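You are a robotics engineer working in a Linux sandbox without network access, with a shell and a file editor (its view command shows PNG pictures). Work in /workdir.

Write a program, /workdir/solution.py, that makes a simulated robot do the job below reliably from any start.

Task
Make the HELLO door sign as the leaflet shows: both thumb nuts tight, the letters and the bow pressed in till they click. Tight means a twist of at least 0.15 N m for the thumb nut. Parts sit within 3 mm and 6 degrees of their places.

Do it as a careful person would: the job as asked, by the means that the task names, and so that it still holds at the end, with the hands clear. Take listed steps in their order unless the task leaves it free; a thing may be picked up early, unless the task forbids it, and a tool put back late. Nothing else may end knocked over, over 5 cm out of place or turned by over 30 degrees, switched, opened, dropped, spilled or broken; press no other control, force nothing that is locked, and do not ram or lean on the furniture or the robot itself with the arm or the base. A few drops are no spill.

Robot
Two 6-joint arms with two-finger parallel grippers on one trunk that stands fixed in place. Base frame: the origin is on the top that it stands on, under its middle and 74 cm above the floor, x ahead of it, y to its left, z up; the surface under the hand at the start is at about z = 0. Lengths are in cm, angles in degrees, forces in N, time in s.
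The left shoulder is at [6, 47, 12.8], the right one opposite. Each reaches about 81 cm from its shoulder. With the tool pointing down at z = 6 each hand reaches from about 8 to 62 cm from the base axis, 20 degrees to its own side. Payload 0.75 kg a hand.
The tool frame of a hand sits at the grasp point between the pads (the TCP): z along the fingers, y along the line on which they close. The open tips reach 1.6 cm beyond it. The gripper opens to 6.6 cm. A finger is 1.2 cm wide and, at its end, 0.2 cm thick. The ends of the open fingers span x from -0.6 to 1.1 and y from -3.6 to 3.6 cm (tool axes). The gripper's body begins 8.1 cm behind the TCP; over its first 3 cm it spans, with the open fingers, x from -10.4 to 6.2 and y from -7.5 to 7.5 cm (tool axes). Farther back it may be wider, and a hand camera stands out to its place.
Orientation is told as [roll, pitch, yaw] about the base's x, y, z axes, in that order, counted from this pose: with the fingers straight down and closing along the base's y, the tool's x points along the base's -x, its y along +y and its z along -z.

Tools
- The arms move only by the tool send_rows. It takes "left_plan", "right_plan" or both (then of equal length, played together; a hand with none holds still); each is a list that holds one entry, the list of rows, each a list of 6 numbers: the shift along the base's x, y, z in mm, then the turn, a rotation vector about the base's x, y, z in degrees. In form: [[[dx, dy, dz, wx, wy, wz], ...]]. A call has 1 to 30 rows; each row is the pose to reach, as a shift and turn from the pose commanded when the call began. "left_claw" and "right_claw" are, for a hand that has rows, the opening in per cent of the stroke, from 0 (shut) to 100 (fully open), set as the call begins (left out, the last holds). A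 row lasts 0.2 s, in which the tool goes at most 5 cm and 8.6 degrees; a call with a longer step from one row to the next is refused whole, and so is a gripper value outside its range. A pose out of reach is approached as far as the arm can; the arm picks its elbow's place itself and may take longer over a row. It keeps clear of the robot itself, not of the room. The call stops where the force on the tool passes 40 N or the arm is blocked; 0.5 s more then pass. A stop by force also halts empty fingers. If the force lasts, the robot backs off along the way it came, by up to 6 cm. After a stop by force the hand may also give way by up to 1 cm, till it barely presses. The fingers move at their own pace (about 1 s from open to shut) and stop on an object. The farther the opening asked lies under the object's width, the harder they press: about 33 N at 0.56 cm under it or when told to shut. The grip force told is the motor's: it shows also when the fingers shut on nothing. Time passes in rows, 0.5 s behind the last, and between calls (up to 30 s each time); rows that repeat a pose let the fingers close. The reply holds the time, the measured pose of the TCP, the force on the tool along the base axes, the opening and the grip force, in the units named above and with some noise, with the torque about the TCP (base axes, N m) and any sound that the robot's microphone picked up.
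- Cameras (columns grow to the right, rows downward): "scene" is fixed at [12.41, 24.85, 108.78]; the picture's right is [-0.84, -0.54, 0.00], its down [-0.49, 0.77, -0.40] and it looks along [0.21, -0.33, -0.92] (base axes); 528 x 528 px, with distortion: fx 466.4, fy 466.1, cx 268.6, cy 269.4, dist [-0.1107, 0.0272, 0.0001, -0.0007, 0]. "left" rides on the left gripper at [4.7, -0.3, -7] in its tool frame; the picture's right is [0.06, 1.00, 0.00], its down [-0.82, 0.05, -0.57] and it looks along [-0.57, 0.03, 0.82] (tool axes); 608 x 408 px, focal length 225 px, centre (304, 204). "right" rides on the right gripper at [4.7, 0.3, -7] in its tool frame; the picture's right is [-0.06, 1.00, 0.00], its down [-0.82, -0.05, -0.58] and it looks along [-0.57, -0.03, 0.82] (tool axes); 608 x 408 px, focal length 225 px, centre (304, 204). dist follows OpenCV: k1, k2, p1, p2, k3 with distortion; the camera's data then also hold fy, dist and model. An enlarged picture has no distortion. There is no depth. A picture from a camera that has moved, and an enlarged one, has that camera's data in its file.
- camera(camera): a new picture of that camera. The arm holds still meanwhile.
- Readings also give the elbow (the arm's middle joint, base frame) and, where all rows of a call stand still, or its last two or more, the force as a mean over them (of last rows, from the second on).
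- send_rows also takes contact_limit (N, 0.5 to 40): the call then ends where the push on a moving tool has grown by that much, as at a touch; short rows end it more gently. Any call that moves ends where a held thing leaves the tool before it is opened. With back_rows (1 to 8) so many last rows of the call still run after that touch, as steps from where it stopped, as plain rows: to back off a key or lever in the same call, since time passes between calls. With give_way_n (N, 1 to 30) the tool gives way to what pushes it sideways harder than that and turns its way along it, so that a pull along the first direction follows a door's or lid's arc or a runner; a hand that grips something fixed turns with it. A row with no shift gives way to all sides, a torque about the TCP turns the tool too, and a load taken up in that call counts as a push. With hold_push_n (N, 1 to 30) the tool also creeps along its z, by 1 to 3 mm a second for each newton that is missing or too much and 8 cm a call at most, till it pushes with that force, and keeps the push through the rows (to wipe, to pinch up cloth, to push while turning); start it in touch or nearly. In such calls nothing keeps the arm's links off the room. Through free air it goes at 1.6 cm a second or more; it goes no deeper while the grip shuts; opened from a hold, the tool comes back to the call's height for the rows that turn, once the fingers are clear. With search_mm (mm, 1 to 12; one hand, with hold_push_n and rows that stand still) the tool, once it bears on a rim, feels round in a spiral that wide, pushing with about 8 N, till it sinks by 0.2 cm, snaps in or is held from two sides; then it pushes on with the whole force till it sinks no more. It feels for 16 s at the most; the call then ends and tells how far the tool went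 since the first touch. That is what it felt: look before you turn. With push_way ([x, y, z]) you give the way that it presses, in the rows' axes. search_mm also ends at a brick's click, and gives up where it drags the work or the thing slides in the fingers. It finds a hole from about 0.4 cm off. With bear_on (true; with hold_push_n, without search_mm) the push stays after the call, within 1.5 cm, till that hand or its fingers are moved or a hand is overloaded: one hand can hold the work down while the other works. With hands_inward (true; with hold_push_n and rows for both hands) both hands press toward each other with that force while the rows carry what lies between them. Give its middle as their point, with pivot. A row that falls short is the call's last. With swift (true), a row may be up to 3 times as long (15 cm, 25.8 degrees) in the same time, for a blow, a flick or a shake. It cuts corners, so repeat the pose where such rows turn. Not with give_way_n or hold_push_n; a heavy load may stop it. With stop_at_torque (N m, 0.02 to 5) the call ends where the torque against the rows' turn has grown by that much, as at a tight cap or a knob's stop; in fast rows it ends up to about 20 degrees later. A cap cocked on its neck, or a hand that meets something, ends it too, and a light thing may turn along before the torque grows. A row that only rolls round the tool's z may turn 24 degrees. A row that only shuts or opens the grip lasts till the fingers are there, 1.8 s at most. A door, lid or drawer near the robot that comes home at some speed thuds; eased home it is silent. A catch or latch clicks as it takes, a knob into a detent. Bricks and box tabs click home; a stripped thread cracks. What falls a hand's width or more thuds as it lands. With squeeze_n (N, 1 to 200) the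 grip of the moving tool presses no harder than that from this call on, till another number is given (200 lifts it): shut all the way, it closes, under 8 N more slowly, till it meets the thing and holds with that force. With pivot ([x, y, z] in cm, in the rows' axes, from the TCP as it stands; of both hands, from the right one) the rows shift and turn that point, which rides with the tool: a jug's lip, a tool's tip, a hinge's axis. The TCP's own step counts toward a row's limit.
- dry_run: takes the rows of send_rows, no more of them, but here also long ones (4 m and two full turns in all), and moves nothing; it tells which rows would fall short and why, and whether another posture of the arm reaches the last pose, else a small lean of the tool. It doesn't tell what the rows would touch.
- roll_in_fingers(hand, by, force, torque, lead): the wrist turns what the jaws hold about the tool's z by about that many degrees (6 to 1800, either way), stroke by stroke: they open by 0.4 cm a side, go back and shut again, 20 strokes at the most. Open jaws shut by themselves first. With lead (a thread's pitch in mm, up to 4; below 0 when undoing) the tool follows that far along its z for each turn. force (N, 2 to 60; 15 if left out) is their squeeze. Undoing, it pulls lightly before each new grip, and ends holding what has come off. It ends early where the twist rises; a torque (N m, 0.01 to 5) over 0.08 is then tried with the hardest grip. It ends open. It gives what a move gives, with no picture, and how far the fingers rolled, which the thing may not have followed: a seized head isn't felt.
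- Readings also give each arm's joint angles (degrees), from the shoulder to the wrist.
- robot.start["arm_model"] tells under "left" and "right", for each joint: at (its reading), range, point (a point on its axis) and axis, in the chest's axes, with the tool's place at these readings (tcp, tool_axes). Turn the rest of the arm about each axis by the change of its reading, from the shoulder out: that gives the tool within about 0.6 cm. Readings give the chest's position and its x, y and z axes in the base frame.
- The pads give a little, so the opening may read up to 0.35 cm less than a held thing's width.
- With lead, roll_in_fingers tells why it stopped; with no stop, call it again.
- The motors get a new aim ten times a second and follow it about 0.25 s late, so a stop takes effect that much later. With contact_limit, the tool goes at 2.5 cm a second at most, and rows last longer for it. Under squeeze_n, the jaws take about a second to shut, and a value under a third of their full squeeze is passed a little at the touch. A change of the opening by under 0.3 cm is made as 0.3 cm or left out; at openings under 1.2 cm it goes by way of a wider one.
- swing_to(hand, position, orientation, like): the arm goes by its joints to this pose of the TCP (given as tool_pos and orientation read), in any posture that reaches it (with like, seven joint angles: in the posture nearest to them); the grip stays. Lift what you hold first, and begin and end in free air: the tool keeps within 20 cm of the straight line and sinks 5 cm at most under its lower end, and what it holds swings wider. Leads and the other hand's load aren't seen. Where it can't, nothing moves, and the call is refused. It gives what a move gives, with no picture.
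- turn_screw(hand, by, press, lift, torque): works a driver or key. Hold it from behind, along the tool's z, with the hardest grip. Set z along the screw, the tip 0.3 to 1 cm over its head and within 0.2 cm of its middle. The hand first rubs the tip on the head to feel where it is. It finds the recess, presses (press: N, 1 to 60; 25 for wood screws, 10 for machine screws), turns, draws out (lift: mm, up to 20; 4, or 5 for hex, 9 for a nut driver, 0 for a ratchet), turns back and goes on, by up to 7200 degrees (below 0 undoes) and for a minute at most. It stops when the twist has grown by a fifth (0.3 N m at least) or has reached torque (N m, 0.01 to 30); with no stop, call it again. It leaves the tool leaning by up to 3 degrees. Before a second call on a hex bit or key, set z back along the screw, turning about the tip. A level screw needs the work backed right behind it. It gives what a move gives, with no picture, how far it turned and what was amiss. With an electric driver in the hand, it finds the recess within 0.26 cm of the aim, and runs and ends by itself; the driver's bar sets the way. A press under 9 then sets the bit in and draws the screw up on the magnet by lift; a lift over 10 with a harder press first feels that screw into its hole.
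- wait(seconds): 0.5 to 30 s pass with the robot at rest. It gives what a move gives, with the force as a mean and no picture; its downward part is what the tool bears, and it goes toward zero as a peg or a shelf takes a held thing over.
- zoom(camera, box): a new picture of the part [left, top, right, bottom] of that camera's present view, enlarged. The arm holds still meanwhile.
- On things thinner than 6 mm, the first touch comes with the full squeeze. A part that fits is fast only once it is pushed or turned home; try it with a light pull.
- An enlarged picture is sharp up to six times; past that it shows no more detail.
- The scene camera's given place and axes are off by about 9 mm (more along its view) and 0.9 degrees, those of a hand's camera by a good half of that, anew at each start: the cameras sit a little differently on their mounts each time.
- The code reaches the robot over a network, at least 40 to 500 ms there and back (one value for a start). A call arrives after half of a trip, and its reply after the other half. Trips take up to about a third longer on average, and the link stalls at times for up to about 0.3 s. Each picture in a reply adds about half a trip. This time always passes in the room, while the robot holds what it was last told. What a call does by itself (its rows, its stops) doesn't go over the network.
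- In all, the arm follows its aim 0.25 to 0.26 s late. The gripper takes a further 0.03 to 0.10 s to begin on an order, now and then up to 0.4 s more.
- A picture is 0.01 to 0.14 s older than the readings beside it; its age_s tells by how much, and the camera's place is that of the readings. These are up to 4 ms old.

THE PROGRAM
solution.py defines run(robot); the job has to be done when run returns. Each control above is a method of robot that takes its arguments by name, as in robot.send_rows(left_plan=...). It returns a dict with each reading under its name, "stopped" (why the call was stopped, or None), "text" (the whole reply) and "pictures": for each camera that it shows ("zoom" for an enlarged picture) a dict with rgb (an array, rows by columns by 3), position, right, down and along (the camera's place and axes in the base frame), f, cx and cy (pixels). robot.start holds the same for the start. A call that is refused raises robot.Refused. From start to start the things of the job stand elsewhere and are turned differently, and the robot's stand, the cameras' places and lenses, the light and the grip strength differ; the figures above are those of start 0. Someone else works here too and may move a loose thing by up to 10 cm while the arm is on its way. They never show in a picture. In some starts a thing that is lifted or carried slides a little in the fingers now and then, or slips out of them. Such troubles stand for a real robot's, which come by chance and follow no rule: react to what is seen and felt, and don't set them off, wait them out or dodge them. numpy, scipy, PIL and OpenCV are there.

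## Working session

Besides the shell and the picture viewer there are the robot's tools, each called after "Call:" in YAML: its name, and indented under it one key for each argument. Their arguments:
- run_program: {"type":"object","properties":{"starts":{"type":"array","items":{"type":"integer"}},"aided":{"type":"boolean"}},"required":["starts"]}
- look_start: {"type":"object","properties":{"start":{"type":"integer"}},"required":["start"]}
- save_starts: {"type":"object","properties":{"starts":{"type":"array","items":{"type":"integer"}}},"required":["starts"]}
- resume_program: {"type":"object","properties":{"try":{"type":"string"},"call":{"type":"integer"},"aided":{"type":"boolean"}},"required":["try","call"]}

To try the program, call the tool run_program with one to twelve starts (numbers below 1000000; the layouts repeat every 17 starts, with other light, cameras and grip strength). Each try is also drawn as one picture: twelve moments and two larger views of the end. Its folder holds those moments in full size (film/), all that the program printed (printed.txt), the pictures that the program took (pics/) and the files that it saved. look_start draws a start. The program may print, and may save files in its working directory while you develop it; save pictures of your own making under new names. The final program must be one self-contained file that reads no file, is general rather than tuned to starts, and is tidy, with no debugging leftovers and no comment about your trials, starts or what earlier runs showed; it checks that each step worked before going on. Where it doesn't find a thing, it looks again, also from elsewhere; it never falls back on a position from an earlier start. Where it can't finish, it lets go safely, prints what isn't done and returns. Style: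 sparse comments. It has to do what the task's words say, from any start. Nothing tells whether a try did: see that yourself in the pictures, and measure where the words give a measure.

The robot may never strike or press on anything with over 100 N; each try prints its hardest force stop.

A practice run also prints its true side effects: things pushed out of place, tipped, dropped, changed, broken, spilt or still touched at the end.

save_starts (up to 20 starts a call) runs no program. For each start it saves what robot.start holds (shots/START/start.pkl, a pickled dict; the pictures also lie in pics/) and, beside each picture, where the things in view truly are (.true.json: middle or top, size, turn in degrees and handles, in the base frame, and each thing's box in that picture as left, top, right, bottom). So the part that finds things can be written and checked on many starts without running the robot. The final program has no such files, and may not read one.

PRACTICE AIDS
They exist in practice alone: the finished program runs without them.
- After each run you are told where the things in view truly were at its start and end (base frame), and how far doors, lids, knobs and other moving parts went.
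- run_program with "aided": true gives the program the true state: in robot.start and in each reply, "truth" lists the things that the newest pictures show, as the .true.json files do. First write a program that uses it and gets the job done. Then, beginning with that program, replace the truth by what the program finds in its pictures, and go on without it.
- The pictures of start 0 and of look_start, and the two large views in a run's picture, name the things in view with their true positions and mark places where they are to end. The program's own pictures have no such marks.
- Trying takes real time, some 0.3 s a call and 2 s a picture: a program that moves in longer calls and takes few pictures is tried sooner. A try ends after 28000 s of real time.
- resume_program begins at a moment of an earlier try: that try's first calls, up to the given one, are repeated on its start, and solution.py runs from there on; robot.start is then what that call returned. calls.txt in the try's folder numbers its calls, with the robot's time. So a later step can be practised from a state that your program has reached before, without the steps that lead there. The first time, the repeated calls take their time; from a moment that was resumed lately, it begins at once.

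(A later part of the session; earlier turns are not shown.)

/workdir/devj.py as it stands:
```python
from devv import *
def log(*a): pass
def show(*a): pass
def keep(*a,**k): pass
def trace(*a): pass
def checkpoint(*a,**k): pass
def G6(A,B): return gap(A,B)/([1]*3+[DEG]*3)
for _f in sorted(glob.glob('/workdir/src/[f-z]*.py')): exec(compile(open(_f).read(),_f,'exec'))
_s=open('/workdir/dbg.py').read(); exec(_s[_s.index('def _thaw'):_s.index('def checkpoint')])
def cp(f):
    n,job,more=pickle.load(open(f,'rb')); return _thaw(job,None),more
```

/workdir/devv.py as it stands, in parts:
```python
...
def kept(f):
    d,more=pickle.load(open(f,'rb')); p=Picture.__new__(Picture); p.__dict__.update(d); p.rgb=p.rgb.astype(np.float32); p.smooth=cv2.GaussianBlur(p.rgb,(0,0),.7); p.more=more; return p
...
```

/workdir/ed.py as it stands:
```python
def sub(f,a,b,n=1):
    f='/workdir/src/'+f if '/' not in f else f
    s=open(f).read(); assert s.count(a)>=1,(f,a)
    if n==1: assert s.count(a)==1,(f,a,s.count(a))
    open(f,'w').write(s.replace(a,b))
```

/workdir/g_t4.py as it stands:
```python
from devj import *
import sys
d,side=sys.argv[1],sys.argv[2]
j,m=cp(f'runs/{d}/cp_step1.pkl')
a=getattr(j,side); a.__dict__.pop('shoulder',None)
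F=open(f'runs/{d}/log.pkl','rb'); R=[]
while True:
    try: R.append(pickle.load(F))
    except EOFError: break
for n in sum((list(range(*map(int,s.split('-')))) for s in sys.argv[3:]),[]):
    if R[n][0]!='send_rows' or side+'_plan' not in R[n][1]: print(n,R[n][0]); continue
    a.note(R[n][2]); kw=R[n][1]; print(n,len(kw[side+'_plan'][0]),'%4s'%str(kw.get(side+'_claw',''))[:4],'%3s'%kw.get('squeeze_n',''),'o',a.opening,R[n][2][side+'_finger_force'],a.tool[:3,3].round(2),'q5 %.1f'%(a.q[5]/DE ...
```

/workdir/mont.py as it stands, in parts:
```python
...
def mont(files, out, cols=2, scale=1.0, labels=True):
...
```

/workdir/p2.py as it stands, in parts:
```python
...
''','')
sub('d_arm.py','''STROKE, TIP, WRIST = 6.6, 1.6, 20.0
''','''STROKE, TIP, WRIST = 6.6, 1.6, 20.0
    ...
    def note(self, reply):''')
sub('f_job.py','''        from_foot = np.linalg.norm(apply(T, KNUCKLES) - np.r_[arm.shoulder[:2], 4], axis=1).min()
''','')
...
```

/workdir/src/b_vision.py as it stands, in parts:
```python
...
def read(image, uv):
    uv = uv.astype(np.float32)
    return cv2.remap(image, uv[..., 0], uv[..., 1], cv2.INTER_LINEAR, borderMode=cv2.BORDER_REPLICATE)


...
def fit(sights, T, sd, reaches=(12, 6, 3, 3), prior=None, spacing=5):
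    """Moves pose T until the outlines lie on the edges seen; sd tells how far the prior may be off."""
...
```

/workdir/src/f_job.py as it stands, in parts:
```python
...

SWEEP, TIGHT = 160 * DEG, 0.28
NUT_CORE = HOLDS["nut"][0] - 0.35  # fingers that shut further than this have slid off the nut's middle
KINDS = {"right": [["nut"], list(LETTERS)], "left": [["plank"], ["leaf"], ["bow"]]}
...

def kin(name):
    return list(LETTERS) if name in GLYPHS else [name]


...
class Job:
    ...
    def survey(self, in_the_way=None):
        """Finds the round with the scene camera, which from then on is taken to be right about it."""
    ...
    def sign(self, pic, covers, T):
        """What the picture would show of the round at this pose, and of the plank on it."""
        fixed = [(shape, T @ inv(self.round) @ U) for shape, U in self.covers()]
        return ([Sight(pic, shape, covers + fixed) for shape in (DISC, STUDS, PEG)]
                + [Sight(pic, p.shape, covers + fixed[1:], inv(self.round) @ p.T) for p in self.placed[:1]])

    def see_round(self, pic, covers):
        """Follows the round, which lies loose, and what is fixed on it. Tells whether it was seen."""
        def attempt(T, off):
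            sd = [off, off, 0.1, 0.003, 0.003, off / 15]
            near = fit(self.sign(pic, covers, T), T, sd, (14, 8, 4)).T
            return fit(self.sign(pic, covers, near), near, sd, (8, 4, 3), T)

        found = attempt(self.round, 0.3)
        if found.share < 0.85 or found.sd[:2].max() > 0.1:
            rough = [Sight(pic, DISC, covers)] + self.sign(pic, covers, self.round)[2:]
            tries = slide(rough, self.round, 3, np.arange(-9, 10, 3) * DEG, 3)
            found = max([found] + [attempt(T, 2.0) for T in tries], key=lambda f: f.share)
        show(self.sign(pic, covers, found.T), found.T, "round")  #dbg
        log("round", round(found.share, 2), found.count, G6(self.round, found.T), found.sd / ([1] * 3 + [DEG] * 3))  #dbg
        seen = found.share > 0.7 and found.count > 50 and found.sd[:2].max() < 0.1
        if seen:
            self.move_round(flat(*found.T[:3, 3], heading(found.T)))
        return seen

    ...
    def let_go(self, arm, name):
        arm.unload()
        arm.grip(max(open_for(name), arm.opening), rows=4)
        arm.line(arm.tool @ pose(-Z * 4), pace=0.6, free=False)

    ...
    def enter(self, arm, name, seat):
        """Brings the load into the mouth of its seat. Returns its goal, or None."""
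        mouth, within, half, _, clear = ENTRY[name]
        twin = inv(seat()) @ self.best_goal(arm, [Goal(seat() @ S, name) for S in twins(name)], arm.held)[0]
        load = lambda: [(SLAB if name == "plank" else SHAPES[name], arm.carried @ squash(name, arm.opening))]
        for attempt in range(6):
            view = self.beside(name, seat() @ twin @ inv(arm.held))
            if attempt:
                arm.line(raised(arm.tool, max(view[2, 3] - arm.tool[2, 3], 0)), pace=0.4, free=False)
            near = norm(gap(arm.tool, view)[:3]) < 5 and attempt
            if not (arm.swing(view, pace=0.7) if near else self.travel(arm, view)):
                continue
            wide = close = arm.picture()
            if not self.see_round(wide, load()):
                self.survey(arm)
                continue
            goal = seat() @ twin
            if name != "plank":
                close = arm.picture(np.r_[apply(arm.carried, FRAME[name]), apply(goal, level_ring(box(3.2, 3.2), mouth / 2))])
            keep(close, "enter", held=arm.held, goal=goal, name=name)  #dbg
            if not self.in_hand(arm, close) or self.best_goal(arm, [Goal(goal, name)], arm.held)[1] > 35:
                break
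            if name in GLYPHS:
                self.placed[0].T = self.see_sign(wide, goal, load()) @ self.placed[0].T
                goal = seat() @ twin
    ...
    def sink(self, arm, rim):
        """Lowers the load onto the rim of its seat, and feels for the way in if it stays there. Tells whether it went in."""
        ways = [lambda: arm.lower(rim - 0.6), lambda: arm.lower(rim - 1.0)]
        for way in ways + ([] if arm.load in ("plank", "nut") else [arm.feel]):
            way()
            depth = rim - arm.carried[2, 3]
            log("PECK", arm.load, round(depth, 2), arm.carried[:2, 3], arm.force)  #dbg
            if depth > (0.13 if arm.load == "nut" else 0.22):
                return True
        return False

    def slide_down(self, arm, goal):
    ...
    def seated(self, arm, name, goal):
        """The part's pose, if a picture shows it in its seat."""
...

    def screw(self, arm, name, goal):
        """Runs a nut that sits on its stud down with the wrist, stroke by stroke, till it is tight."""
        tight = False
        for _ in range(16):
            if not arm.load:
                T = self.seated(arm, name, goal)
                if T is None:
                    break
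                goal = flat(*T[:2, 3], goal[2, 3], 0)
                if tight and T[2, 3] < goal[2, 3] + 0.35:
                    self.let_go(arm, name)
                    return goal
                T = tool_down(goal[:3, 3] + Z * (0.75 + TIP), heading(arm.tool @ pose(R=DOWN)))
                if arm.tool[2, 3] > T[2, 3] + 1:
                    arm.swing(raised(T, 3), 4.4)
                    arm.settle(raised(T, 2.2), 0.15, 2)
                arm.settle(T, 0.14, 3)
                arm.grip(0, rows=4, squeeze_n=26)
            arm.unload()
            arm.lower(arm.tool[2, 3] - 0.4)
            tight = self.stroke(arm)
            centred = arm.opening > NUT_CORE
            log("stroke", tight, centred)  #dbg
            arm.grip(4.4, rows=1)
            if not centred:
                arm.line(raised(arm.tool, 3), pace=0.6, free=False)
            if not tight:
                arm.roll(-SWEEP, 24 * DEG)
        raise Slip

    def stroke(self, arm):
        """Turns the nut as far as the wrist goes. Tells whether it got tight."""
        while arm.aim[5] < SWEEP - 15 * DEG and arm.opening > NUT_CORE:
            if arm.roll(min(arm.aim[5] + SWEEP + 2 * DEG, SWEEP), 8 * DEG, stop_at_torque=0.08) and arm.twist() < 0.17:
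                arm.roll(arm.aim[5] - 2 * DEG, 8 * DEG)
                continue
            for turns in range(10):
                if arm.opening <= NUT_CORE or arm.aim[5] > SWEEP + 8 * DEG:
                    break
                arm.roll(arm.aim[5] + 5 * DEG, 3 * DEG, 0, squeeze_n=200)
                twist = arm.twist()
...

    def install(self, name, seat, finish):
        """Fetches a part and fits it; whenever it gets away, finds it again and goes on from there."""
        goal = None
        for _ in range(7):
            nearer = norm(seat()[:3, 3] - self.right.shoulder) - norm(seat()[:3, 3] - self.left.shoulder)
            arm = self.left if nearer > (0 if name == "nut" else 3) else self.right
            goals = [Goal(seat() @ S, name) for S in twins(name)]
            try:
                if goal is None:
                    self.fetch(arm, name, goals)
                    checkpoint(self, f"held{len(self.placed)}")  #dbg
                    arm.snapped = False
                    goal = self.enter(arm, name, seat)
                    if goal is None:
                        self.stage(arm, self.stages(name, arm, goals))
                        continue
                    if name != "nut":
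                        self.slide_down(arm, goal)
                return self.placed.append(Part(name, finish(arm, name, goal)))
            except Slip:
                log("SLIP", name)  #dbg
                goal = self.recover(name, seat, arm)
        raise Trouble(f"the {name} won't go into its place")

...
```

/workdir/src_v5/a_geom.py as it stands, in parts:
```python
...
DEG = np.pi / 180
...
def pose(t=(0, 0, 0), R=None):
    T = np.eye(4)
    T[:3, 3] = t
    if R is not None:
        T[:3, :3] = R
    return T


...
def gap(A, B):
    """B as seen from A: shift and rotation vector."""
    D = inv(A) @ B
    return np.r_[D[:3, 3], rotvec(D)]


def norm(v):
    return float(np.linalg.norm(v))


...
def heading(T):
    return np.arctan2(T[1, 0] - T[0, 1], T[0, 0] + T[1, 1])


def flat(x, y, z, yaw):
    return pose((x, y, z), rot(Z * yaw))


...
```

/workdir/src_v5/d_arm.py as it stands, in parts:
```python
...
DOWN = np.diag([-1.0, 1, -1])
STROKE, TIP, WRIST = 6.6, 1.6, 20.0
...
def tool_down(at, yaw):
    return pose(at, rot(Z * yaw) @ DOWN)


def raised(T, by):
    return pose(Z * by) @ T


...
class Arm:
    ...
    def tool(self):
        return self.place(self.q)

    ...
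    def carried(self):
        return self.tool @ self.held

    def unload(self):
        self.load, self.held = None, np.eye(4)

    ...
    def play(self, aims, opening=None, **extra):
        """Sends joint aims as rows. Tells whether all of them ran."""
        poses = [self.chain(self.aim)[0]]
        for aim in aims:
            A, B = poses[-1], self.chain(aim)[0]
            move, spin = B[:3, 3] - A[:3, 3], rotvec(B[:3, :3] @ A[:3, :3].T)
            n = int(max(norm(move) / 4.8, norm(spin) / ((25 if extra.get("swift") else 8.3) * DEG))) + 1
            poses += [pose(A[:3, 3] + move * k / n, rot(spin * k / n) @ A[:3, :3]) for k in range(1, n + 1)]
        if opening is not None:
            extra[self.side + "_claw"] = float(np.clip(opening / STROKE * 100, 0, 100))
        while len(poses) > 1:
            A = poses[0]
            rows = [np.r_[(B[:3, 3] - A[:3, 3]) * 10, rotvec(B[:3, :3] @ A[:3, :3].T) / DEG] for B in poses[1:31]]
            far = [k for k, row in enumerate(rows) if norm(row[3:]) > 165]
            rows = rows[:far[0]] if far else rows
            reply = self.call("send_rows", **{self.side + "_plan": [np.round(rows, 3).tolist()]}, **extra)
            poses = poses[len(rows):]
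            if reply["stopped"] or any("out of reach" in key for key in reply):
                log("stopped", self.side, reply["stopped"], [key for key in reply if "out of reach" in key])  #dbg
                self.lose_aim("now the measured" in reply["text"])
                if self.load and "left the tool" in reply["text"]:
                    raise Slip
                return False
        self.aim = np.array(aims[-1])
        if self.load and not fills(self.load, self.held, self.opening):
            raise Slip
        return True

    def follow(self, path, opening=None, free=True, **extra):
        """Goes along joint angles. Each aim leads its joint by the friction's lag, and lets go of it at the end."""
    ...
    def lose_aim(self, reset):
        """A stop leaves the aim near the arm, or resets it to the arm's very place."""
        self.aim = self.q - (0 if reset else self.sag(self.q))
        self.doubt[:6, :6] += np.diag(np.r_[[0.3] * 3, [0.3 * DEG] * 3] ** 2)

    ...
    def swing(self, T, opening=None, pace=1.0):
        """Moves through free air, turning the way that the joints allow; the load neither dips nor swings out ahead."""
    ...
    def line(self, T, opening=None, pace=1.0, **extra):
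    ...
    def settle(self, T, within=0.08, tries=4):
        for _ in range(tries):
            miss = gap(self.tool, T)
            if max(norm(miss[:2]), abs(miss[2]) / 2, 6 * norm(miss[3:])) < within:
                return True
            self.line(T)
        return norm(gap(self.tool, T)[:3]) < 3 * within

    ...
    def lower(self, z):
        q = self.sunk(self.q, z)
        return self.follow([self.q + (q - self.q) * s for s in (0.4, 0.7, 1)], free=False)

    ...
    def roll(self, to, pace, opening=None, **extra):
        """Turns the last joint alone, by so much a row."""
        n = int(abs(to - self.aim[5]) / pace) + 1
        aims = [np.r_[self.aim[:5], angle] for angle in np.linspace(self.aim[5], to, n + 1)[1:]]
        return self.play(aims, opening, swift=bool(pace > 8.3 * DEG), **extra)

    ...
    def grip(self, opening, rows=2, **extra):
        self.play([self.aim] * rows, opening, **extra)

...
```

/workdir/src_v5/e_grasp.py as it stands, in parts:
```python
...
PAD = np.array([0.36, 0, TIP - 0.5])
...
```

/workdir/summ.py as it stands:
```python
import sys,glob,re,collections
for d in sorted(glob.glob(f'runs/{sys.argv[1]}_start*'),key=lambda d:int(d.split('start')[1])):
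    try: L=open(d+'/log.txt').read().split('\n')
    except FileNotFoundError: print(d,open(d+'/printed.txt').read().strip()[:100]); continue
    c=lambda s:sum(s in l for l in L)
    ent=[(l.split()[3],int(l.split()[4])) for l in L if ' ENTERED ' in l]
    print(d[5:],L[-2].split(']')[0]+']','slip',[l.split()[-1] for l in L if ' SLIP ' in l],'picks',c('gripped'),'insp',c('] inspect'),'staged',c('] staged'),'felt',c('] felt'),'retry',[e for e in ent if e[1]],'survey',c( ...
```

```bash
cd /workdir && python3 - <<'E'
from ed import sub
sub('f_job.py','''        def attempt(T, off):
            sd = [off, off, 0.1, 0.003, 0.003, off / 15]
            near = fit(self.sign(pic, covers, T), T, sd, (14, 8, 4)).T
            return fit(self.sign(pic, covers, near), near, sd, (8, 4, 3), T)

        found = attempt(self.round, 0.3)
''','''        def follow(T):
            for _ in range(4):
                found = fit(self.sign(pic, covers, T), T, [0.4, 0.4, 0.1, 0.003, 0.003, 0.025], (14, 8, 4, 3))
                if norm(gap(T, found.T)[:2]) < 0.1:
                    break
                T = flat(*found.T[:2, 3], self.round[2, 3], heading(found.T))
            return found

        found = follow(self.round)
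''')
sub('f_job.py','[attempt(T, 2.0) for T in tries]','[follow(T) for T in tries]')
sub('f_job.py','''        for attempt in range(6):
            view =''','''        surveyed = False
        for attempt in range(6):
            view =''')
sub('f_job.py','''            if not self.see_round(wide, load()):
                self.survey(arm)
                continue
''','''            surveyed = not (self.see_round(wide, load()) or surveyed)
            if surveyed:
                self.survey(arm)
                continue
''')
sub('f_job.py','''            if depth > (0.13 if arm.load == "nut" else 0.22):
                return True
        return False
''','''            if depth > (0.05 if arm.load == "nut" else 0.22):
                return True
        # a nut that won't come up again has caught on its stud
        return arm.load == "nut" and arm.lower(rim + 1.3) and arm.carried[2, 3] < rim + 0.65
''')
E
time python3 g_sr.py > v/sr.txt 2>&1; head -40 v/sr.txt | cut -c1-200; wc -l v/sr.txt
```

```text
232 share pct [0.77 0.88 0.93 0.97] ok [np.int64(232), np.int64(232), np.int64(231)]
030_start29 712 bow old 0.74 197 [ 0.02 -0.05 -0.04 -0.04 -0.05  0.08] [0. dev 0.00
     [(1, 0.77, 228, [0.02, -0.07, -0.04, 0.12], 0.06), (1, 0.7, 232, [0.02, -0.07, -0.03, 0.14], 0.06), (1, 0.75, 200, [0.03, -0.07, -0.03, 0.17], 0.07)]
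3 v/sr.txt
real	0m38.801s
user	1m15.481s
sys	0m0.549s
```

```bash
cd /workdir && awk -F'[][ ]' '$2>=250 && $2<=330' runs/030_start38/log.txt | grep -v "<send" | cut -c1-110 | head -50; python3 g_t4.py 030_start38 left 272-312
```

```text
[250 525s] seated? nut 0.94 303 [ 0.16  0.05  0.24 -0.74  0.92 11.34]
[257 548s] stroke False True
[261 553s] seated? nut 0.91 290 [-0.05 -0.07  0.15 -0.91  0.84 -1.57]
[267 575s] stopped right stopped in row 18 (right hand): the torque grew by the amount asked; the commanded po
[269 577s] twist 0.22 136 2.42
[271 579s] twist 0.26 140 2.42
[273 580s] twist 0.26 146 2.42
[275 582s] twist 0.24 151 2.39
[277 584s] twist 0.06 157 2.35
[278 585s] stroke False True
[282 590s] seated? nut 0.88 294 [ 0.09  0.1   0.02 -1.24  0.79  0.47]
[288 600s] stopped right stopped in row 2 (right hand): the torque grew by the amount asked; the commanded pos
[290 602s] twist -0.08 -155 2.28
[292 604s] twist 0.08 -151 2.23
[292 604s] stroke False False
[296 607s] seated? nut 0.92 293 [-0.4   0.16  0.22 -0.86  0.84  1.28]
[305 622s] stopped right stopped in row 2 (right hand): the torque grew by the amount asked; the commanded pos
[307 624s] twist -0.05 -155 2.28
[309 626s] twist 0.14 -150 2.23
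[309 626s] stroke False False
[313 630s] seated? nut 0.92 291 [-0.41  0.12  0.19 -0.79  0.82  2.29]
[321 642s] stopped right stopped in row 2 (right hand): the torque grew by the amount asked; the commanded pos
[323 644s] twist 0.01 -155 2.3
[325 646s] twist 0.15 -151 2.23
[325 646s] stroke False False
[329 650s] seated? nut 0.94 297 [-0.1  -0.03  0.19 -0.87  0.73  2.44]
272 send_rows
273 send_rows
274 send_rows
275 send_rows
276 send_rows
277 send_rows
278 send_rows
279 send_rows
280 send_rows
281 send_rows
282 zoom
283 send_rows
284 send_rows
285 send_rows
286 send_rows
287 send_rows
288 send_rows
289 send_rows
290 send_rows
291 send_rows
292 send_rows
293 send_rows
294 send_rows
295 send_rows
296 zoom
297 send_rows
298 send_rows
299 send_rows
300 send_rows
301 send_rows
302 send_rows
303 send_rows
304 send_rows
305 send_rows
306 send_rows
307 send_rows
308 send_rows
309 send_rows
310 send_rows
311 send_rows
```

```bash
cd /workdir && for d in runs/029_start* runs/030_start*; do echo -n "$(basename $d): "; grep "\] twist\|\] stroke True" $d/log.txt | head -22 | awk '{ if ($3=="twist") printf "%s(%s) ", $4,$6; else printf "| " }'; echo; done
```

```text
029_start17: 0.18(2.42) 0.22(2.42) 0.29(2.42) | 0.22(2.42) 0.33(2.42) | 
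029_start18: 0.17(2.44) 0.22(2.44) 0.33(2.44) | 0.21(2.44) 0.23(2.44) 0.31(2.44) | 
029_start19: 0.19(2.46) 0.24(2.42) 0.23(2.42) 0.33(2.42) | 0.18(2.42) 0.21(2.42) 0.27(2.42) 0.29(2.46) | 
029_start20: 0.21(2.47) 0.18(2.47) 0.12(2.43) 0.24(2.43) 0.26(2.43) -0.09(2.39) 0.35(2.43) | 0.28(2.43) | 
029_start21: 0.19(2.47) 0.22(2.45) 0.12(2.42) 0.26(2.42) 0.28(2.45) 0.31(2.47) | 0.15(2.42) 0.19(2.42) 0.26(2.42) 0.28(2.45) | 
029_start22: 0.13(2.44) 0.13(2.43) 0.15(2.43) 0.26(2.43) 0.27(2.44) 0.37(2.46) | 0.19(2.42) 0.25(2.42) 0.27(2.42) 0.32(2.43) | 
029_start23: 0.22(2.43) 0.29(2.43) | 0.24(2.48) 0.17(2.46) 0.15(2.43) 0.21(2.42) 0.24(2.43) 0.25(2.44) 0.08(2.37) 0.22(2.42) 0.3(2.42) | 
029_start24: 0.26(2.42) 0.32(2.42) | 0.3(2.42) | 
029_start25: 0.23(2.43) 0.37(2.43) | 0.25(2.43) 0.38(2.43) | 
029_start27: 0.17(2.42) 0.26(2.42) 0.28(2.42) | 0.23(2.45) 0.14(2.45) 0.22(2.42) 0.28(2.42) | 
029_start28: 0.27(2.41) 0.31(2.41) | 0.18(2.45) 0.26(2.45) 0.12(2.41) 0.27(2.41) 0.32(2.45) | 
029_start32: 0.21(2.42) 0.31(2.42) | 0.16(2.43) 0.18(2.42) 0.25(2.42) 0.34(2.42) | 
030_start26: 0.15(2.42) 0.37(2.42) | 0.22(2.42) 0.3(2.42) | 
030_start29: 0.27(2.43) 0.35(2.4) | 0.08(2.4) 0.16(2.43) 0.2(2.43) 0.27(2.43) 0.23(2.43) -0.06(2.34) 0.24(2.49) 0.24(2.49) 0.01(2.46) 0.27(2.4) 0.1(2.34) 0.05(2.25) 0.22(2.46) 0.25(2.46) 0.23(2.49) 0.07(2.46) 0.31(2.4) | 
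030_start30: 0.12(2.44) 0.13(2.41) 0.18(2.42) 0.23(2.42) 0.29(2.44) | 0.18(2.41) 0.27(2.41) 0.27(2.41) 0.37(2.42) | 
030_start31: 0.16(2.41) 0.26(2.41) 0.29(2.41) | 0.27(2.41) 0.39(2.41) | 
030_start33: 0.23(2.43) 0.25(2.43) 0.34(2.43) | 0.21(2.43) 0.24(2.43) 0.31(2.43) | 
030_start36: 0.11(2.45) 0.17(2.45) 0.1(2.42) 0.25(2.45) 0.34(2.45) | 0.15(2.45) 0.2(2.45) 0.19(2.42) 0.25(2.42) 0.29(2.45) | 
030_start38: 0.23(2.42) 0.27(2.42) 0.34(2.42) | 0.22(2.42) 0.26(2.42) 0.26(2.42) 0.24(2.39) 0.06(2.35) -0.08(2.28) 0.08(2.23) -0.05(2.28) 0.14(2.23) 0.01(2.3) 0.15(2.23) 0.01(2.23) 0.01(2.32) 0.1(2.28) 0.21(2.23) 0.01(2.23) 0.08(2.25) -0.01(2.3) 
030_start40: 0.22(2.43) 0.29(2.43) | 0.14(2.47) 0.18(2.43) 0.12(2.43) 0.21(2.43) 0.27(2.43) 0.31(2.47) | 
030_start42: 0.23(2.42) 0.31(2.42) | 0.18(2.45) 0.26(2.45) 0.12(2.42) 0.25(2.42) 0.3(2.42) | 
030_start44: 0.25(2.42) 0.26(2.42) 0.36(2.42) | 
030_start45: 0.22(2.42) 0.35(2.42) | 0.23(2.42) 0.3(2.42) | 
030_start49: 0.1(2.45) 0.14(2.42) 0.16(2.42) 0.27(2.42) 0.37(2.45) | 0.18(2.42) 0.25(2.42) 0.31(2.42) | 
```

```bash
cd /workdir && awk -F'[][ ]' '$2>=76 && $2<=330' runs/029_start25/log.txt | grep "seated\|twist\|SLIP\|ENTERED\|stroke\|PECK\|in hand" | cut -c1-100 | head -64 | paste - - | cut -c1-200; python3 g_t4.py 029_start25 right 100-125
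```

```text
[78 159s] in hand nut 0.93 181 [ 0.05 -0.01 -0.17 -0.09 -0.85 -0.06] [0.39 0.26 0.4 ]	[81 163s] in hand nut 0.87 255 [-0.    0.01  0.01  0.19 -0.03  0.2 ] [0.27 0.18 0.28]
[84 167s] PECK nut -0.03 [ 33.54 -24.7 ] [2.2 2.8 8.3]	[85 169s] PECK nut 0.04 [ 33.6  -24.65] [-2.5 -1.2  7.4]
[89 172s] in hand nut 0.93 182 [ 0.04 -0.06  0.08 -2.12 -0.7   1.05] [0.38 0.25 0.4 ]	[92 176s] in hand nut 0.89 245 [-0.   -0.01 -0.   -0.17  0.09 -0.11] [0.27 0.18 0.29]
[97 183s] PECK nut 0.38 [ 33.32 -24.79] [-1.5 -1.   2.4]	[97 183s] ENTERED nut 1 [-0.01 -0.11  0.52 -0.41 -0.05 -0.27]
[100 187s] stroke False True	[104 192s] seated? nut 0.92 344 [ 0.08  0.12  0.72 -0.69 -0.18 -5.24]
[107 198s] stroke False False	[111 202s] seated? nut 0.96 334 [ 0.09 -0.08  0.77 -0.24  0.73 -5.03]
[116 211s] stroke False False	[120 215s] seated? nut 0.96 335 [-0.01 -0.11  0.77 -0.15  0.71 -4.35]
[125 224s] stroke False False	[129 228s] seated? nut 0.96 335 [ 0.06 -0.08  0.76 -0.21  0.72 -4.15]
[134 237s] stroke False False	[138 241s] seated? nut 0.96 335 [ 0.02 -0.1   0.79 -0.17  0.73 -3.92]
[145 253s] stroke False False	[149 256s] seated? nut 0.96 336 [ 0.01 -0.04  0.79 -0.17  0.74 -3.06]
[154 266s] stroke False False	[158 270s] seated? nut 0.96 336 [-0.01 -0.04  0.78 -0.17  0.75 -3.12]
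[163 278s] stroke False False	[167 282s] seated? nut 0.96 338 [-0.01  0.02  0.77 -0.19  0.75 -2.59]
[172 291s] stroke False False	[176 295s] seated? nut 0.96 338 [-0.   -0.01  0.77 -0.16  0.77 -2.46]
[181 304s] stroke False False	[185 308s] seated? nut 0.95 336 [ 0.   -0.01  0.8  -0.16  0.75 -2.04]
[190 317s] stroke False False	[194 321s] seated? nut 0.95 337 [ 0.    0.01  0.78 -0.12  0.77 -2.19]
[199 330s] stroke False False	[203 334s] seated? nut 0.96 337 [-0.   -0.01  0.77 -0.14  0.72 -2.14]
[208 343s] stroke False False	[212 347s] seated? nut 0.96 338 [ 0.02  0.01  0.78 -0.19  0.73 -2.02]
[221 374s] stroke False True	[225 380s] seated? nut 0.89 336 [ 0.16 -0.04  0.62 -0.12  0.75  9.17]
[231 399s] stroke False True	[235 404s] seated? nut 0.9 331 [ 0.    0.01  0.51 -0.37  0.64 -7.1 ]
[241 425s] stroke False True	[244 430s] SLIP nut
[250 437s] seated? nut 0.96 362 [-0.05  0.08  0.66 -0.41 -0.2   4.95]	[251 437s] seated? nut 0.96 360 [-0.05  0.08  0.66 -0.43 -0.19  4.96]
[260 461s] stroke False True	[264 466s] seated? nut 0.9 332 [ 0.01 -0.06  0.37 -0.12  0.71  7.73]
[270 487s] stroke False True	[274 493s] seated? nut 0.89 341 [ 0.02 -0.01  0.28 -0.07  0.77  6.9 ]
[281 514s] stroke False True	[285 519s] seated? nut 0.93 333 [ 0.05  0.    0.19 -0.27  0.78 -7.22]
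[292 536s] twist 0.23 83 2.43	[294 538s] twist 0.37 87 2.43
[295 539s] stroke True True	[297 540s] seated? nut 0.91 314 [-0.16  0.29  0.15 -0.85 -0.81  1.76]
[315 573s] in hand nut 0.93 84 [ 0.08 -0.   -0.17 -0.24 -0.16 -2.67] [1.08 0.82 1.14]	
100 1          o 2.35 28.5 [ 33.33 -24.79   5.73] q5 158.3 tw 0.00 F [-3. -2.  0.] 
101 1 66.6     o 4.46 0.2 [ 33.33 -24.78   5.73] q5 158.3 tw 0.01 F [-3. -2.  0.] 
102 7          o 4.46 0.0 [ 33.33 -24.76   5.72] q5 -0.3 tw 0.05 F [-1. -0. -0.] 
103 7          o 4.46 0.1 [ 33.32 -24.79   5.71] q5 -159.1 tw 0.02 F [-0. -1. -1.] 
104 zoom
105 4          o 4.46 0.1 [ 33.64 -24.9    5.65] q5 -159.8 tw -0.02 F [-1.  1.  2.] 
106 4  0.0  26 o 2.32 27.8 [ 33.67 -24.78   5.63] q5 -159.8 tw -0.01 F [ 3. -1.  0.] 
107 6          o 2.32 28.4 [ 33.67 -24.78   5.62] q5 -159.8 tw -0.01 F [-6.  2. -1.] 
108 1 66.6     o 4.43 0.0 [ 33.68 -24.79   5.63] q5 -159.7 tw -0.03 F [0. 0. 0.] 
109 6          o 4.43 0.2 [ 33.74 -24.76   8.66] q5 -159.6 tw -0.01 F [ 4. -1.  0.] 
110 1          o 4.43 0.1 [ 33.75 -24.74   8.66] q5 -159.7 tw -0.02 F [ 6. -2. -1.] 
111 zoom
112 5 66.6     o 4.43 0.0 [ 33.64 -24.94   8.67] q5 -159.9 tw 0.01 F [-0. -0.  1.] 
113 4          o 4.43 0.0 [ 33.65 -24.98   7.78] q5 -160.1 tw -0.00 F [ 2. -1.  0.] 
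114 4          o 4.43 0.0 [ 33.61 -24.98   5.55] q5 -159.9 tw 0.00 F [-2. -1.  1.] 
115 4  0.0  26 o 2.32 28.2 [ 33.56 -24.93   5.56] q5 -160.1 tw 0.05 F [-1. -1.  1.] 
116 6          o 2.32 28.2 [ 33.56 -24.92   5.57] q5 -160.1 tw 0.03 F [-2.  0. -1.] 
117 1 66.6     o 4.43 0.0 [ 33.56 -24.93   5.57] q5 -160.1 tw -0.04 F [-2.  0. -0.] 
118 6          o 4.43 0.0 [ 33.48 -24.95   8.58] q5 -160.0 tw 0.04 F [1. 0. 1.] 
119 1          o 4.43 0.1 [ 33.47 -24.95   8.59] q5 -160.1 tw 0.02 F [-2.  0. -0.] 
120 zoom
121 5 66.6     o 4.43 0.0 [ 33.58 -25.01   8.59] q5 -160.0 tw 0.01 F [ 1. -1.  2.] 
122 4          o 4.43 0.1 [ 33.61 -25.09   7.78] q5 -160.2 tw 0.03 F [ 1. -1.  1.] 
123 4          o 4.43 0.0 [ 33.62 -25.11   5.6 ] q5 -160.3 tw 0.02 F [-0. -1.  2.] 
124 4  0.0  26 o 2.32 27.9 [ 33.62 -24.99   5.62] q5 -160.2 tw -0.03 F [ 4. -2.  0.] 
```

```bash
cd /workdir && python3 - <<'E'
from ed import sub
s=open('src/f_job.py').read()
a=s.index('    def screw('); b=s.index('    def install(')
s=s[:a]+'''    def screw(self, arm, name, goal):
        """Runs a nut that sits on its stud down with the wrist, stroke by stroke, till it is tight."""
        twists, centred = [], True
        for _ in range(16):
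            if not arm.load:
                T = self.seated(arm, name, goal)
                if T is None:
                    break
                goal = flat(*T[:2, 3], goal[2, 3], 0)
                if tight(twists):
                    if T[2, 3] < goal[2, 3] + 0.45:
                        self.let_go(arm, name)
                        return goal
                    twists = []
                # the wrist's axis runs along the pads' edge; for the last degrees their middle holds better
                inward = PAD[0] if twists else 0 if centred else 0.1
                T = tool_down(goal[:3, 3] + Z * (0.75 + TIP), heading(arm.tool @ pose(R=DOWN))) @ pose(-X * inward)
                if arm.tool[2, 3] > T[2, 3] + 1:
                    arm.swing(raised(T, 3), 4.4)
                    arm.settle(raised(T, 2.2), 0.15, 2)
                arm.settle(T, 0.14, 3)
                arm.grip(0, rows=4, squeeze_n=26)
            arm.unload()
            arm.lower(arm.tool[2, 3] - 0.4)
            if twists or self.spin(arm):
                twists = self.tighten(arm, twists)
            centred = arm.opening > NUT_CORE
            log("stroke", tight(twists), centred)  #dbg
            arm.grip(4.4, rows=1)
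            if not centred:
                arm.line(raised(arm.tool, 3), pace=0.6, free=False)
            if not tight(twists):
                arm.roll(-SWEEP, 24 * DEG)
        raise Slip

    def spin(self, arm):
        """Turns the nut till it resists or the wrist goes no further. Tells whether it resists."""
        while arm.aim[5] < SWEEP - 15 * DEG and arm.opening > NUT_CORE:
            if not arm.roll(min(arm.aim[5] + SWEEP + 2 * DEG, SWEEP), 8 * DEG, stop_at_torque=0.08) or arm.twist() > SNUG:
                return True
            arm.roll(arm.aim[5] - 2 * DEG, 8 * DEG)
        return False

    def tighten(self, arm, twists):
        """Turns on by small steps with the hardest grip. Returns all twists read, or none if the nut runs freely."""
        for turns in range(10):
            if tight(twists) or arm.opening < NUT_CORE - 0.15 or arm.aim[5] > SWEEP + 8 * DEG:
                break
            arm.roll(arm.aim[5] + 5 * DEG, 3 * DEG, 0, squeeze_n=200)
            twist = arm.twist()
            arm.grip(None, rows=1)
            twists = twists + [(twist + arm.twist()) / 2]
            log("twist", round(twists[-1], 2), round(arm.q[5] / DEG), arm.opening)  #dbg
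            if turns == 3 and max(twists[-4:]) < 0.13:
                twists = []
                break
        arm.roll(arm.q[5] - 0.3 * DEG, 8 * DEG)
        return twists

'''+s[b:]
open('src/f_job.py','w').write(s)
sub('f_job.py','SWEEP, TIGHT = 160 * DEG, 0.28\n','SWEEP, SNUG = 160 * DEG, 0.17\n')
sub('f_job.py','''def kin(name):''','''def tight(twists):
    """Whether these readings (N m) leave well over 0.15 once the wrist's friction and their noise are taken off."""
    return any(twist > 0.28 for twist in twists) or sum(twist > 0.245 for twist in twists) > 1


def kin(name):''')
sub('d_arm.py','''self.lose_aim("now the measured" in reply["text"])''','''self.lose_aim("now the measured" in reply["text"] and "stop_at_torque" not in extra)''')
E
python3 - <<'E'
import sys; sys.argv=['x']
exec(open('/workdir/devj.py').read())
ims=[]
for f in sorted(glob.glob('runs/030_start40/k05[6-9]*_lost.pkl')+glob.glob('runs/030_start40/k05[6-9]*_inspect.pkl'))[:6]:
    p=kept(f); print(f,p.more.get('at'),p.pose[:3,3]); cv2.imwrite('v/'+os.path.basename(f)[:-4]+'.png',p.rgb.astype(np.uint8)[...,::-1]); ims.append('v/'+os.path.basename(f)[:-4]+'.png')
os.system('python3 mont.py m.png 2 1.0 '+' '.join(ims))
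E
awk -F'[][ ]' '$2>=556 && $2<=640' runs/030_start40/log.txt | cut -c1-170 | head -30
```

```text
runs/030_start40/k0565_157_lost.pkl [36.464 -9.467  3.3  ] [ 31.608 -10.162  27.186]
runs/030_start40/k0567_158_lost.pkl [36.464 -9.467  3.3  ] [ 37.329 -14.278  27.082]
runs/030_start40/k0570_159_lost.pkl [36.464 -9.467  3.3  ] [35.965 -4.6   26.663]
runs/030_start40/k0586_165_inspect.pkl None [ 39.85  -10.449  24.39 ]
[556 1242s] at grasp [ 0.   -0.12  0.11 -0.28 -0.14  0.11]
[557 1245s] gripped 1.22 [ 0.01 -0.11  0.12 -0.29 -0.05  0.15]
[558 1247s] checkpoint held9
[561 1258s]   <send_rows> stopped in row 4 (right hand): the held thing left the tool; the commanded pose is now the measured one
[561 1258s] stopped right stopped in row 4 (right hand): the held thing left the tool; the commanded pose is now the measured one []
[561 1258s] SLIP bow
[582 1313s] known [('bow', 0.78, array([ 35.6, -10.8,   4.3]))]
[586 1329s] inspect bow [ 35.55 -10.8    4.29] []
[599 1365s] known [('bow', 0.81, array([ 35.5, -10.8,   4.3]))]
[603 1381s] inspect bow [ 35.47 -10.77   4.25] []
[616 1417s] known [('bow', 0.78, array([ 35.6, -10.7,   4.3]))]
[619 1429s] inspect bow [ 35.57 -10.72   4.34] []
[631 1462s] known [('bow', 0.78, array([ 35.5, -10.7,   4.4]))]
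[634 1474s] inspect bow [ 35.52 -10.7    4.38] []
```

View /workdir/m.png

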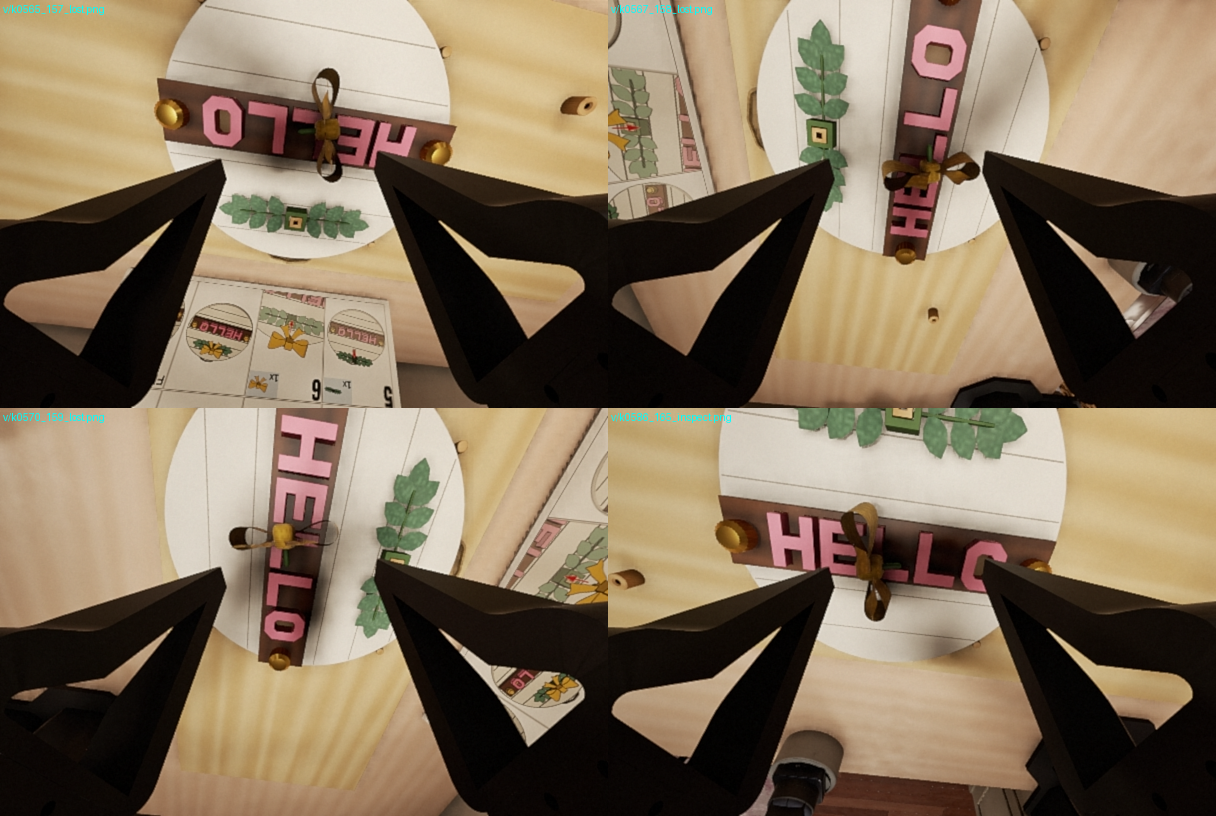

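```bash
cd /workdir && python3 summ.py 029 | cut -c1-210; python3 summ.py 030 | cut -c1-210; for d in runs/02[3-9]_start* runs/030_start*; do grep -h -A6 "left the tool" $d/log.txt 2>/dev/null | grep "SLIP\|inspect\|seated" | head -8 | awk -v d=$(basename $d) '{ if ($3=="SLIP") printf "\n%s %s %s:", d,$1,$4; else if ($3=="inspect") printf " %s", substr($0,index($0,"[(")+0,80); else printf " seated %s",$5 }' ; done | cut -c1-150
```

```text
029_start17 [546 1193s] slip [] picks 14 insp 16 staged 4 felt 4 retry [] survey 1 reach 0 fstop 0 thud 0 | The sign is made.
029_start18 [566 1167s] slip [] picks 14 insp 14 staged 4 felt 0 retry [] survey 1 reach 0 fstop 0 thud 0 | The sign is made.
029_start19 [633 1381s] slip ['plank'] picks 15 insp 17 staged 5 felt 1 retry [] survey 1 reach 0 fstop 0 thud 0 | The sign is made.
029_start20 [578 1239s] slip [] picks 14 insp 14 staged 4 felt 1 retry [] survey 1 reach 0 fstop 0 thud 0 | The sign is made.
029_start21 [586 1245s] slip [] picks 12 insp 12 staged 2 felt 4 retry [('plank', 1), ('nut', 1)] survey 1 reach 0 fstop 0 thud 0 | The sign is made.
029_start22 [527 1005s] slip [] picks 13 insp 14 staged 3 felt 2 retry [] survey 1 reach 0 fstop 0 thud 0 | The sign is made.
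029_start23 [649 1303s] slip [] picks 16 insp 16 staged 5 felt 1 retry [] survey 1 reach 0 fstop 0 thud 0 | The sign is made.
029_start24 [570 1134s] slip [] picks 14 insp 14 staged 4 felt 2 retry [] survey 1 reach 0 fstop 0 thud 0 | The sign is made.
029_start25 [695 1307s] slip ['nut'] picks 14 insp 14 staged 4 felt 1 retry [('nut', 1)] survey 1 reach 0 fstop 0 thud 0 | The sign is made.
029_start27 [588 1179s] slip [] picks 15 insp 15 staged 5 felt 2 retry [] survey 1 reach 0 fstop 0 thud 0 | The sign is made.
029_start28 [638 1341s] slip [] picks 16 insp 18 staged 6 felt 0 retry [] survey 1 reach 0 fstop 0 thud 0 | The sign is made.
029_start32 [841 1691s] slip [] picks 22 insp 23 staged 9 felt 7 retry [] survey 1 reach 20 fstop 0 thud 0 | The sign is made.
030_start26 [641 1205s] slip ['nut'] picks 16 insp 16 staged 5 felt 4 retry [] survey 1 reach 0 fstop 0 thud 0 | The sign is made.
030_start29 [735 1423s] slip ['leaf'] picks 15 insp 15 staged 5 felt 2 retry [('nut', 1)] survey 3 reach 0 fstop 0 thud 0 | The sign is made.
030_start30 [640 1384s] slip ['nut', 'nut', 'leaf'] picks 16 insp 16 staged 3 felt 0 retry [('nut', 1)] survey 1 reach 0 fstop 0 thud 0 | The sign is made.
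030_start31 [579 1173s] slip [] picks 14 insp 14 staged 4 felt 1 retry [] survey 1 reach 0 fstop 0 thud 0 | The sign is made.
030_start33 [607 1258s] slip [] picks 14 insp 14 staged 4 felt 1 retry [] survey 1 reach 0 fstop 0 thud 0 | The sign is made.
030_start36 [606 1159s] slip [] picks 14 insp 16 staged 4 felt 3 retry [] survey 1 reach 0 fstop 0 thud 0 | The sign is made.
030_start38 [1127 1803s] slip ['nut', 'nut', 'nut'] picks 12 insp 12 staged 2 felt 3 retry [] survey 1 reach 0 fstop 0 thud 0 | The sign is made.
030_start40 [729 1763s] slip ['bow'] picks 14 insp 24 staged 4 felt 4 retry [] survey 2 reach 0 fstop 0 thud 0 | Stopped: the bow could not be picked up. Not fitted: bow
030_start42 [642 1261s] slip [] picks 14 insp 14 staged 4 felt 5 retry [('nut', 1), ('L', 1)] survey 1 reach 0 fstop 0 thud 0 | The sign is made.
030_start44 [748 1200s] slip ['nut'] picks 11 insp 11 staged 8 felt 0 retry [] survey 1 reach 0 fstop 0 thud 0 | Stopped: the nut won't go into its place. Not fitted: nut, H, E, L, L, O, leaf, 
030_start45 [576 1167s] slip [] picks 14 insp 15 staged 4 felt 4 retry [] survey 1 reach 0 fstop 0 thud 0 | The sign is made.
030_start49 [601 1134s] slip [] picks 14 insp 16 staged 4 felt 4 retry [('plank', 1)] survey 1 reach 0 fstop 0 thud 0 | The sign is made.
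 seated 0.11
025_start1 [164 nut: [170 356s] inspect nut [ 52.8  -36.54   1.8 ] [] [('nut', 0.94, array([ 54.99, -34.51,   2.06]), 3)]
025_start1 [466 nut:
025_start4 [441 leaf: [('leaf', 0.74, array([ 35.39, -19.26,   4.74]), 21)]
026_start11 [32 plank: [('plank', 0.83, array([50.97, 19.24,  1.41]), 1)]
026_start12 [551 bow: seated 0.15 [('bow', 0.86, array([39.33, -8.89,  5.22]), 39)]
026_start4 [34 plank: [('plank', 0.83, array([49.37, 21.72,  1.57]), 0)]
029_start19 [55 plank: seated 0.98 seated 0.98
030_start26 [181 nut: [('nut', 0.93, array([ 42.54, -34.99,   2.18]), 3)]
030_start30 [201 nut: [('nut', 0.94, array([ 31.5 , -49.97,   2.2 ]), 3)]
030_start30 [214 nut: [('nut', 0.93, array([ 31.34, -49.94,   2.38]), 5)]
030_start30 [544 leaf: [('leaf', 0.88, array([28.62, -3.91,  3.29]), 0)]
030_start40 [561 bow: [586 1329s] inspect bow [ 35.55 -10.8    4.29] [] [603 1381s] inspect bow [ 35.47 -10.77   4.25] []
030_start44 [748 nut:
```

```bash
cd /workdir && cat g_det.py; ls runs/027_start2/k*; grep -n "truth\|drop" runs/027_start2/log.txt | cut -c1-420 | tail -8; ls runs/027_start2/cp*; tail -3 runs/027_start2/calls.txt; cat runs/027_start2/solution.py | tail -45 | cut -c1-200 | grep -v "^_CP"
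```

```text
from g_col import *
import time
from multiprocessing import Pool
def one(a):
    n,tag,f=a
    p=kept(f); things,_=truth(n); out=[]
    cy=-14 if n==4 else -9
    allowed=lambda q: 10<q[0]<68 and not (q[0]>57 and abs(q[1]-cy+2)<24) and norm(q[:2]-(37.5,cy))>15
    at=(38,22) if 'L' in tag else (38,-42)
    for names in ([['plank'],['leaf'],['bow']] if 'L' in tag else [['nut'],LETTERS]):
        t=time.time(); parts=search(p,names,at,26,allowed); t=time.time()-t
        tr=[x for x in things if x[0] in list(names)]
        for q in parts:
            x=min(tr,key=lambda x:norm(x[1][:2]-q.middle[:2])); d=norm(x[1][:2]-q.middle[:2])
            per={'H':180,'O':180,'leaf':180}.get(q.name,360); dy=((heading(q.T)-x[2])/DEG+per/2)%per-per/2
            ok=d<4 and x[0]==q.name and (abs(dy)<15 or q.name=='nut')
            out.append((n,tag,q.name,'ok' if ok else 'WRONG' if d<4 else 'FALSE',round(q.score,2),x[0],round(dy),round(lean(q.T)/DEG),x[3],q.middle.round(1),round(t,1)))
        for x in tr:
            if all(norm(x[1][:2]-q.middle[:2])>4 for q in parts) and p.sees(p.project(x[1]),p.hidden,15): out.append((n,tag,x[0],'MISS',0,'',0,0,x[3],x[1],round(t,1)))
    return out
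if __name__=='__main__':
    cv2.setNumThreads(1)
    R=sum(Pool(2).map(one,list(allpics())),[])
    for k in ('plank','leaf','bow','nut','H','E','L','O'):
        for tg in ('scene','hand'):
            s=[r[4] for r in R if r[2]==k and r[3]=='ok' and tg in r[1]]; print(k,tg,len(s),np.percentile(s,[0,10,50]) if s else '','t',max([r[-1] for r in R if r[2]==k]))
    for r in R:
        if r[3]!='ok': print(*r)
runs/027_start2/k0016_004_inspect.pkl
runs/027_start2/k0018_006_pre.pkl
runs/027_start2/k0029_007_drop.pkl
runs/027_start2/k0031_008_inspect.pkl
runs/027_start2/k0033_010_pre.pkl
runs/027_start2/k0043_011_drop.pkl
runs/027_start2/k0045_012_inspect.pkl
runs/027_start2/k0047_014_pre.pkl
runs/027_start2/k0059_015_drop.pkl
runs/027_start2/k0062_016_inspect.pkl
runs/027_start2/k0064_018_pre.pkl
runs/027_start2/k0074_019_drop.pkl
runs/027_start2/k0076_020_inspect.pkl
runs/027_start2/k0078_022_pre.pkl
runs/027_start2/k0088_023_drop.pkl
runs/027_start2/k0090_024_inspect.pkl
runs/027_start2/k0092_026_pre.pkl
runs/027_start2/k0103_027_drop.pkl
runs/027_start2/k0105_028_inspect.pkl
runs/027_start2/k0107_030_pre.pkl
runs/027_start2/k0117_031_drop.pkl
runs/027_start2/k0119_032_inspect.pkl
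runs/027_start2/k0121_034_pre.pkl
runs/027_start2/k0132_035_drop.pkl
runs/027_start2/k0134_036_inspect.pkl
runs/027_start2/k0136_038_pre.pkl
runs/027_start2/k0148_039_drop.pkl
runs/027_start2/k0150_040_inspect.pkl
runs/027_start2/k0152_042_pre.pkl
runs/027_start2/k0162_043_drop.pkl
runs/027_start2/k0164_044_inspect.pkl
232 253.2 s camera
233 254.8 s send_rows
234 260.4 s send_rows
def run(robot):
    j=Job(robot); j.survey()
    j.calibrate(j.right)
    a=j.right; j.rest(a)
    rng=np.random.default_rng(int(abs(j.round[1,3])*1e4)); out=[]
    for k in range(70):
        r,b=rng.uniform(11,24),rng.uniform(-40,70)*DEG
        T=pose(a.shoulder*(1,1,0)+(r*np.cos(b),r*np.sin(b),rng.choice([2.5,6,12])),rot(np.r_[rng.normal(0,12,2),0]*DEG)@rot(Z*rng.uniform(-np.pi,np.pi))@DOWN)
        q=a.solve(T)
        if q is None: continue
        A=a.chain(a.aim)[0]; rows=[]
        for s in (.25,.5,.75,1):
            B=a.chain(a.q+(q-a.q)*s)[0]; rows.append(np.r_[(B[:3,3]-A[:3,3])*10,rotvec(B[:3,:3]@A[:3,:3].T)/DEG])
        try: rep=robot._r.dry_run(right_plan=[np.round(rows,2).tolist()])['text']
        except Exception as e: rep='EXC '+str(e)
        out.append((B,q,rep))
    _pickle.dump(out,open('dry.pkl','wb'))
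    j.look_round('O')
    for rep in range(2):
      for p in list(j.loose):
        if p.name in ('plank','leaf','bow') or p not in j.loose: continue
        try:
            aims=[Goal(p.T)]
            G,c=j.plan(a,p,aims)
            if c>6: continue
            p,pic=j.inspect(a,p,G)
            if not (p and j.pick(a,p,aims,pic)): continue
            j.rise(a); at=a.carried; name=a.load; a.unload()
            a.line(pose((1.5,2,0))@turn(Z*0)@a.tool,a.opening+0.45); a.grip(STROKE)
            pic=j.look_at(a,at[:3,3]*(1,1,0)+Z,13,heading(a.tool@pose(R=DOWN)))
            t=[x for x in _D['truth'] if 'letter' in x['name'] or 'nut' in x['name']]
            t=min(t,key=lambda x:norm(np.array(x['centre'][:2])-at[:2,3]))
            log('DROP',name,round(at[2,3],1),t['name'][:5],np.round(np.array(t['centre'])-at[:3,3]*(1,1,0),1),t['tilt'])
            keep(pic,'drop',truth=t,name=name)
            j.notice(pic,kin(name),at[:3,3],10,0.66)
        except Slip:
            log('SLIP'); a.unload()
    j.leave()


_run = run


def run(robot):
    _run(Logged(robot))ls: cannot access 'runs/027_start2/cp*': No such file or directory
```

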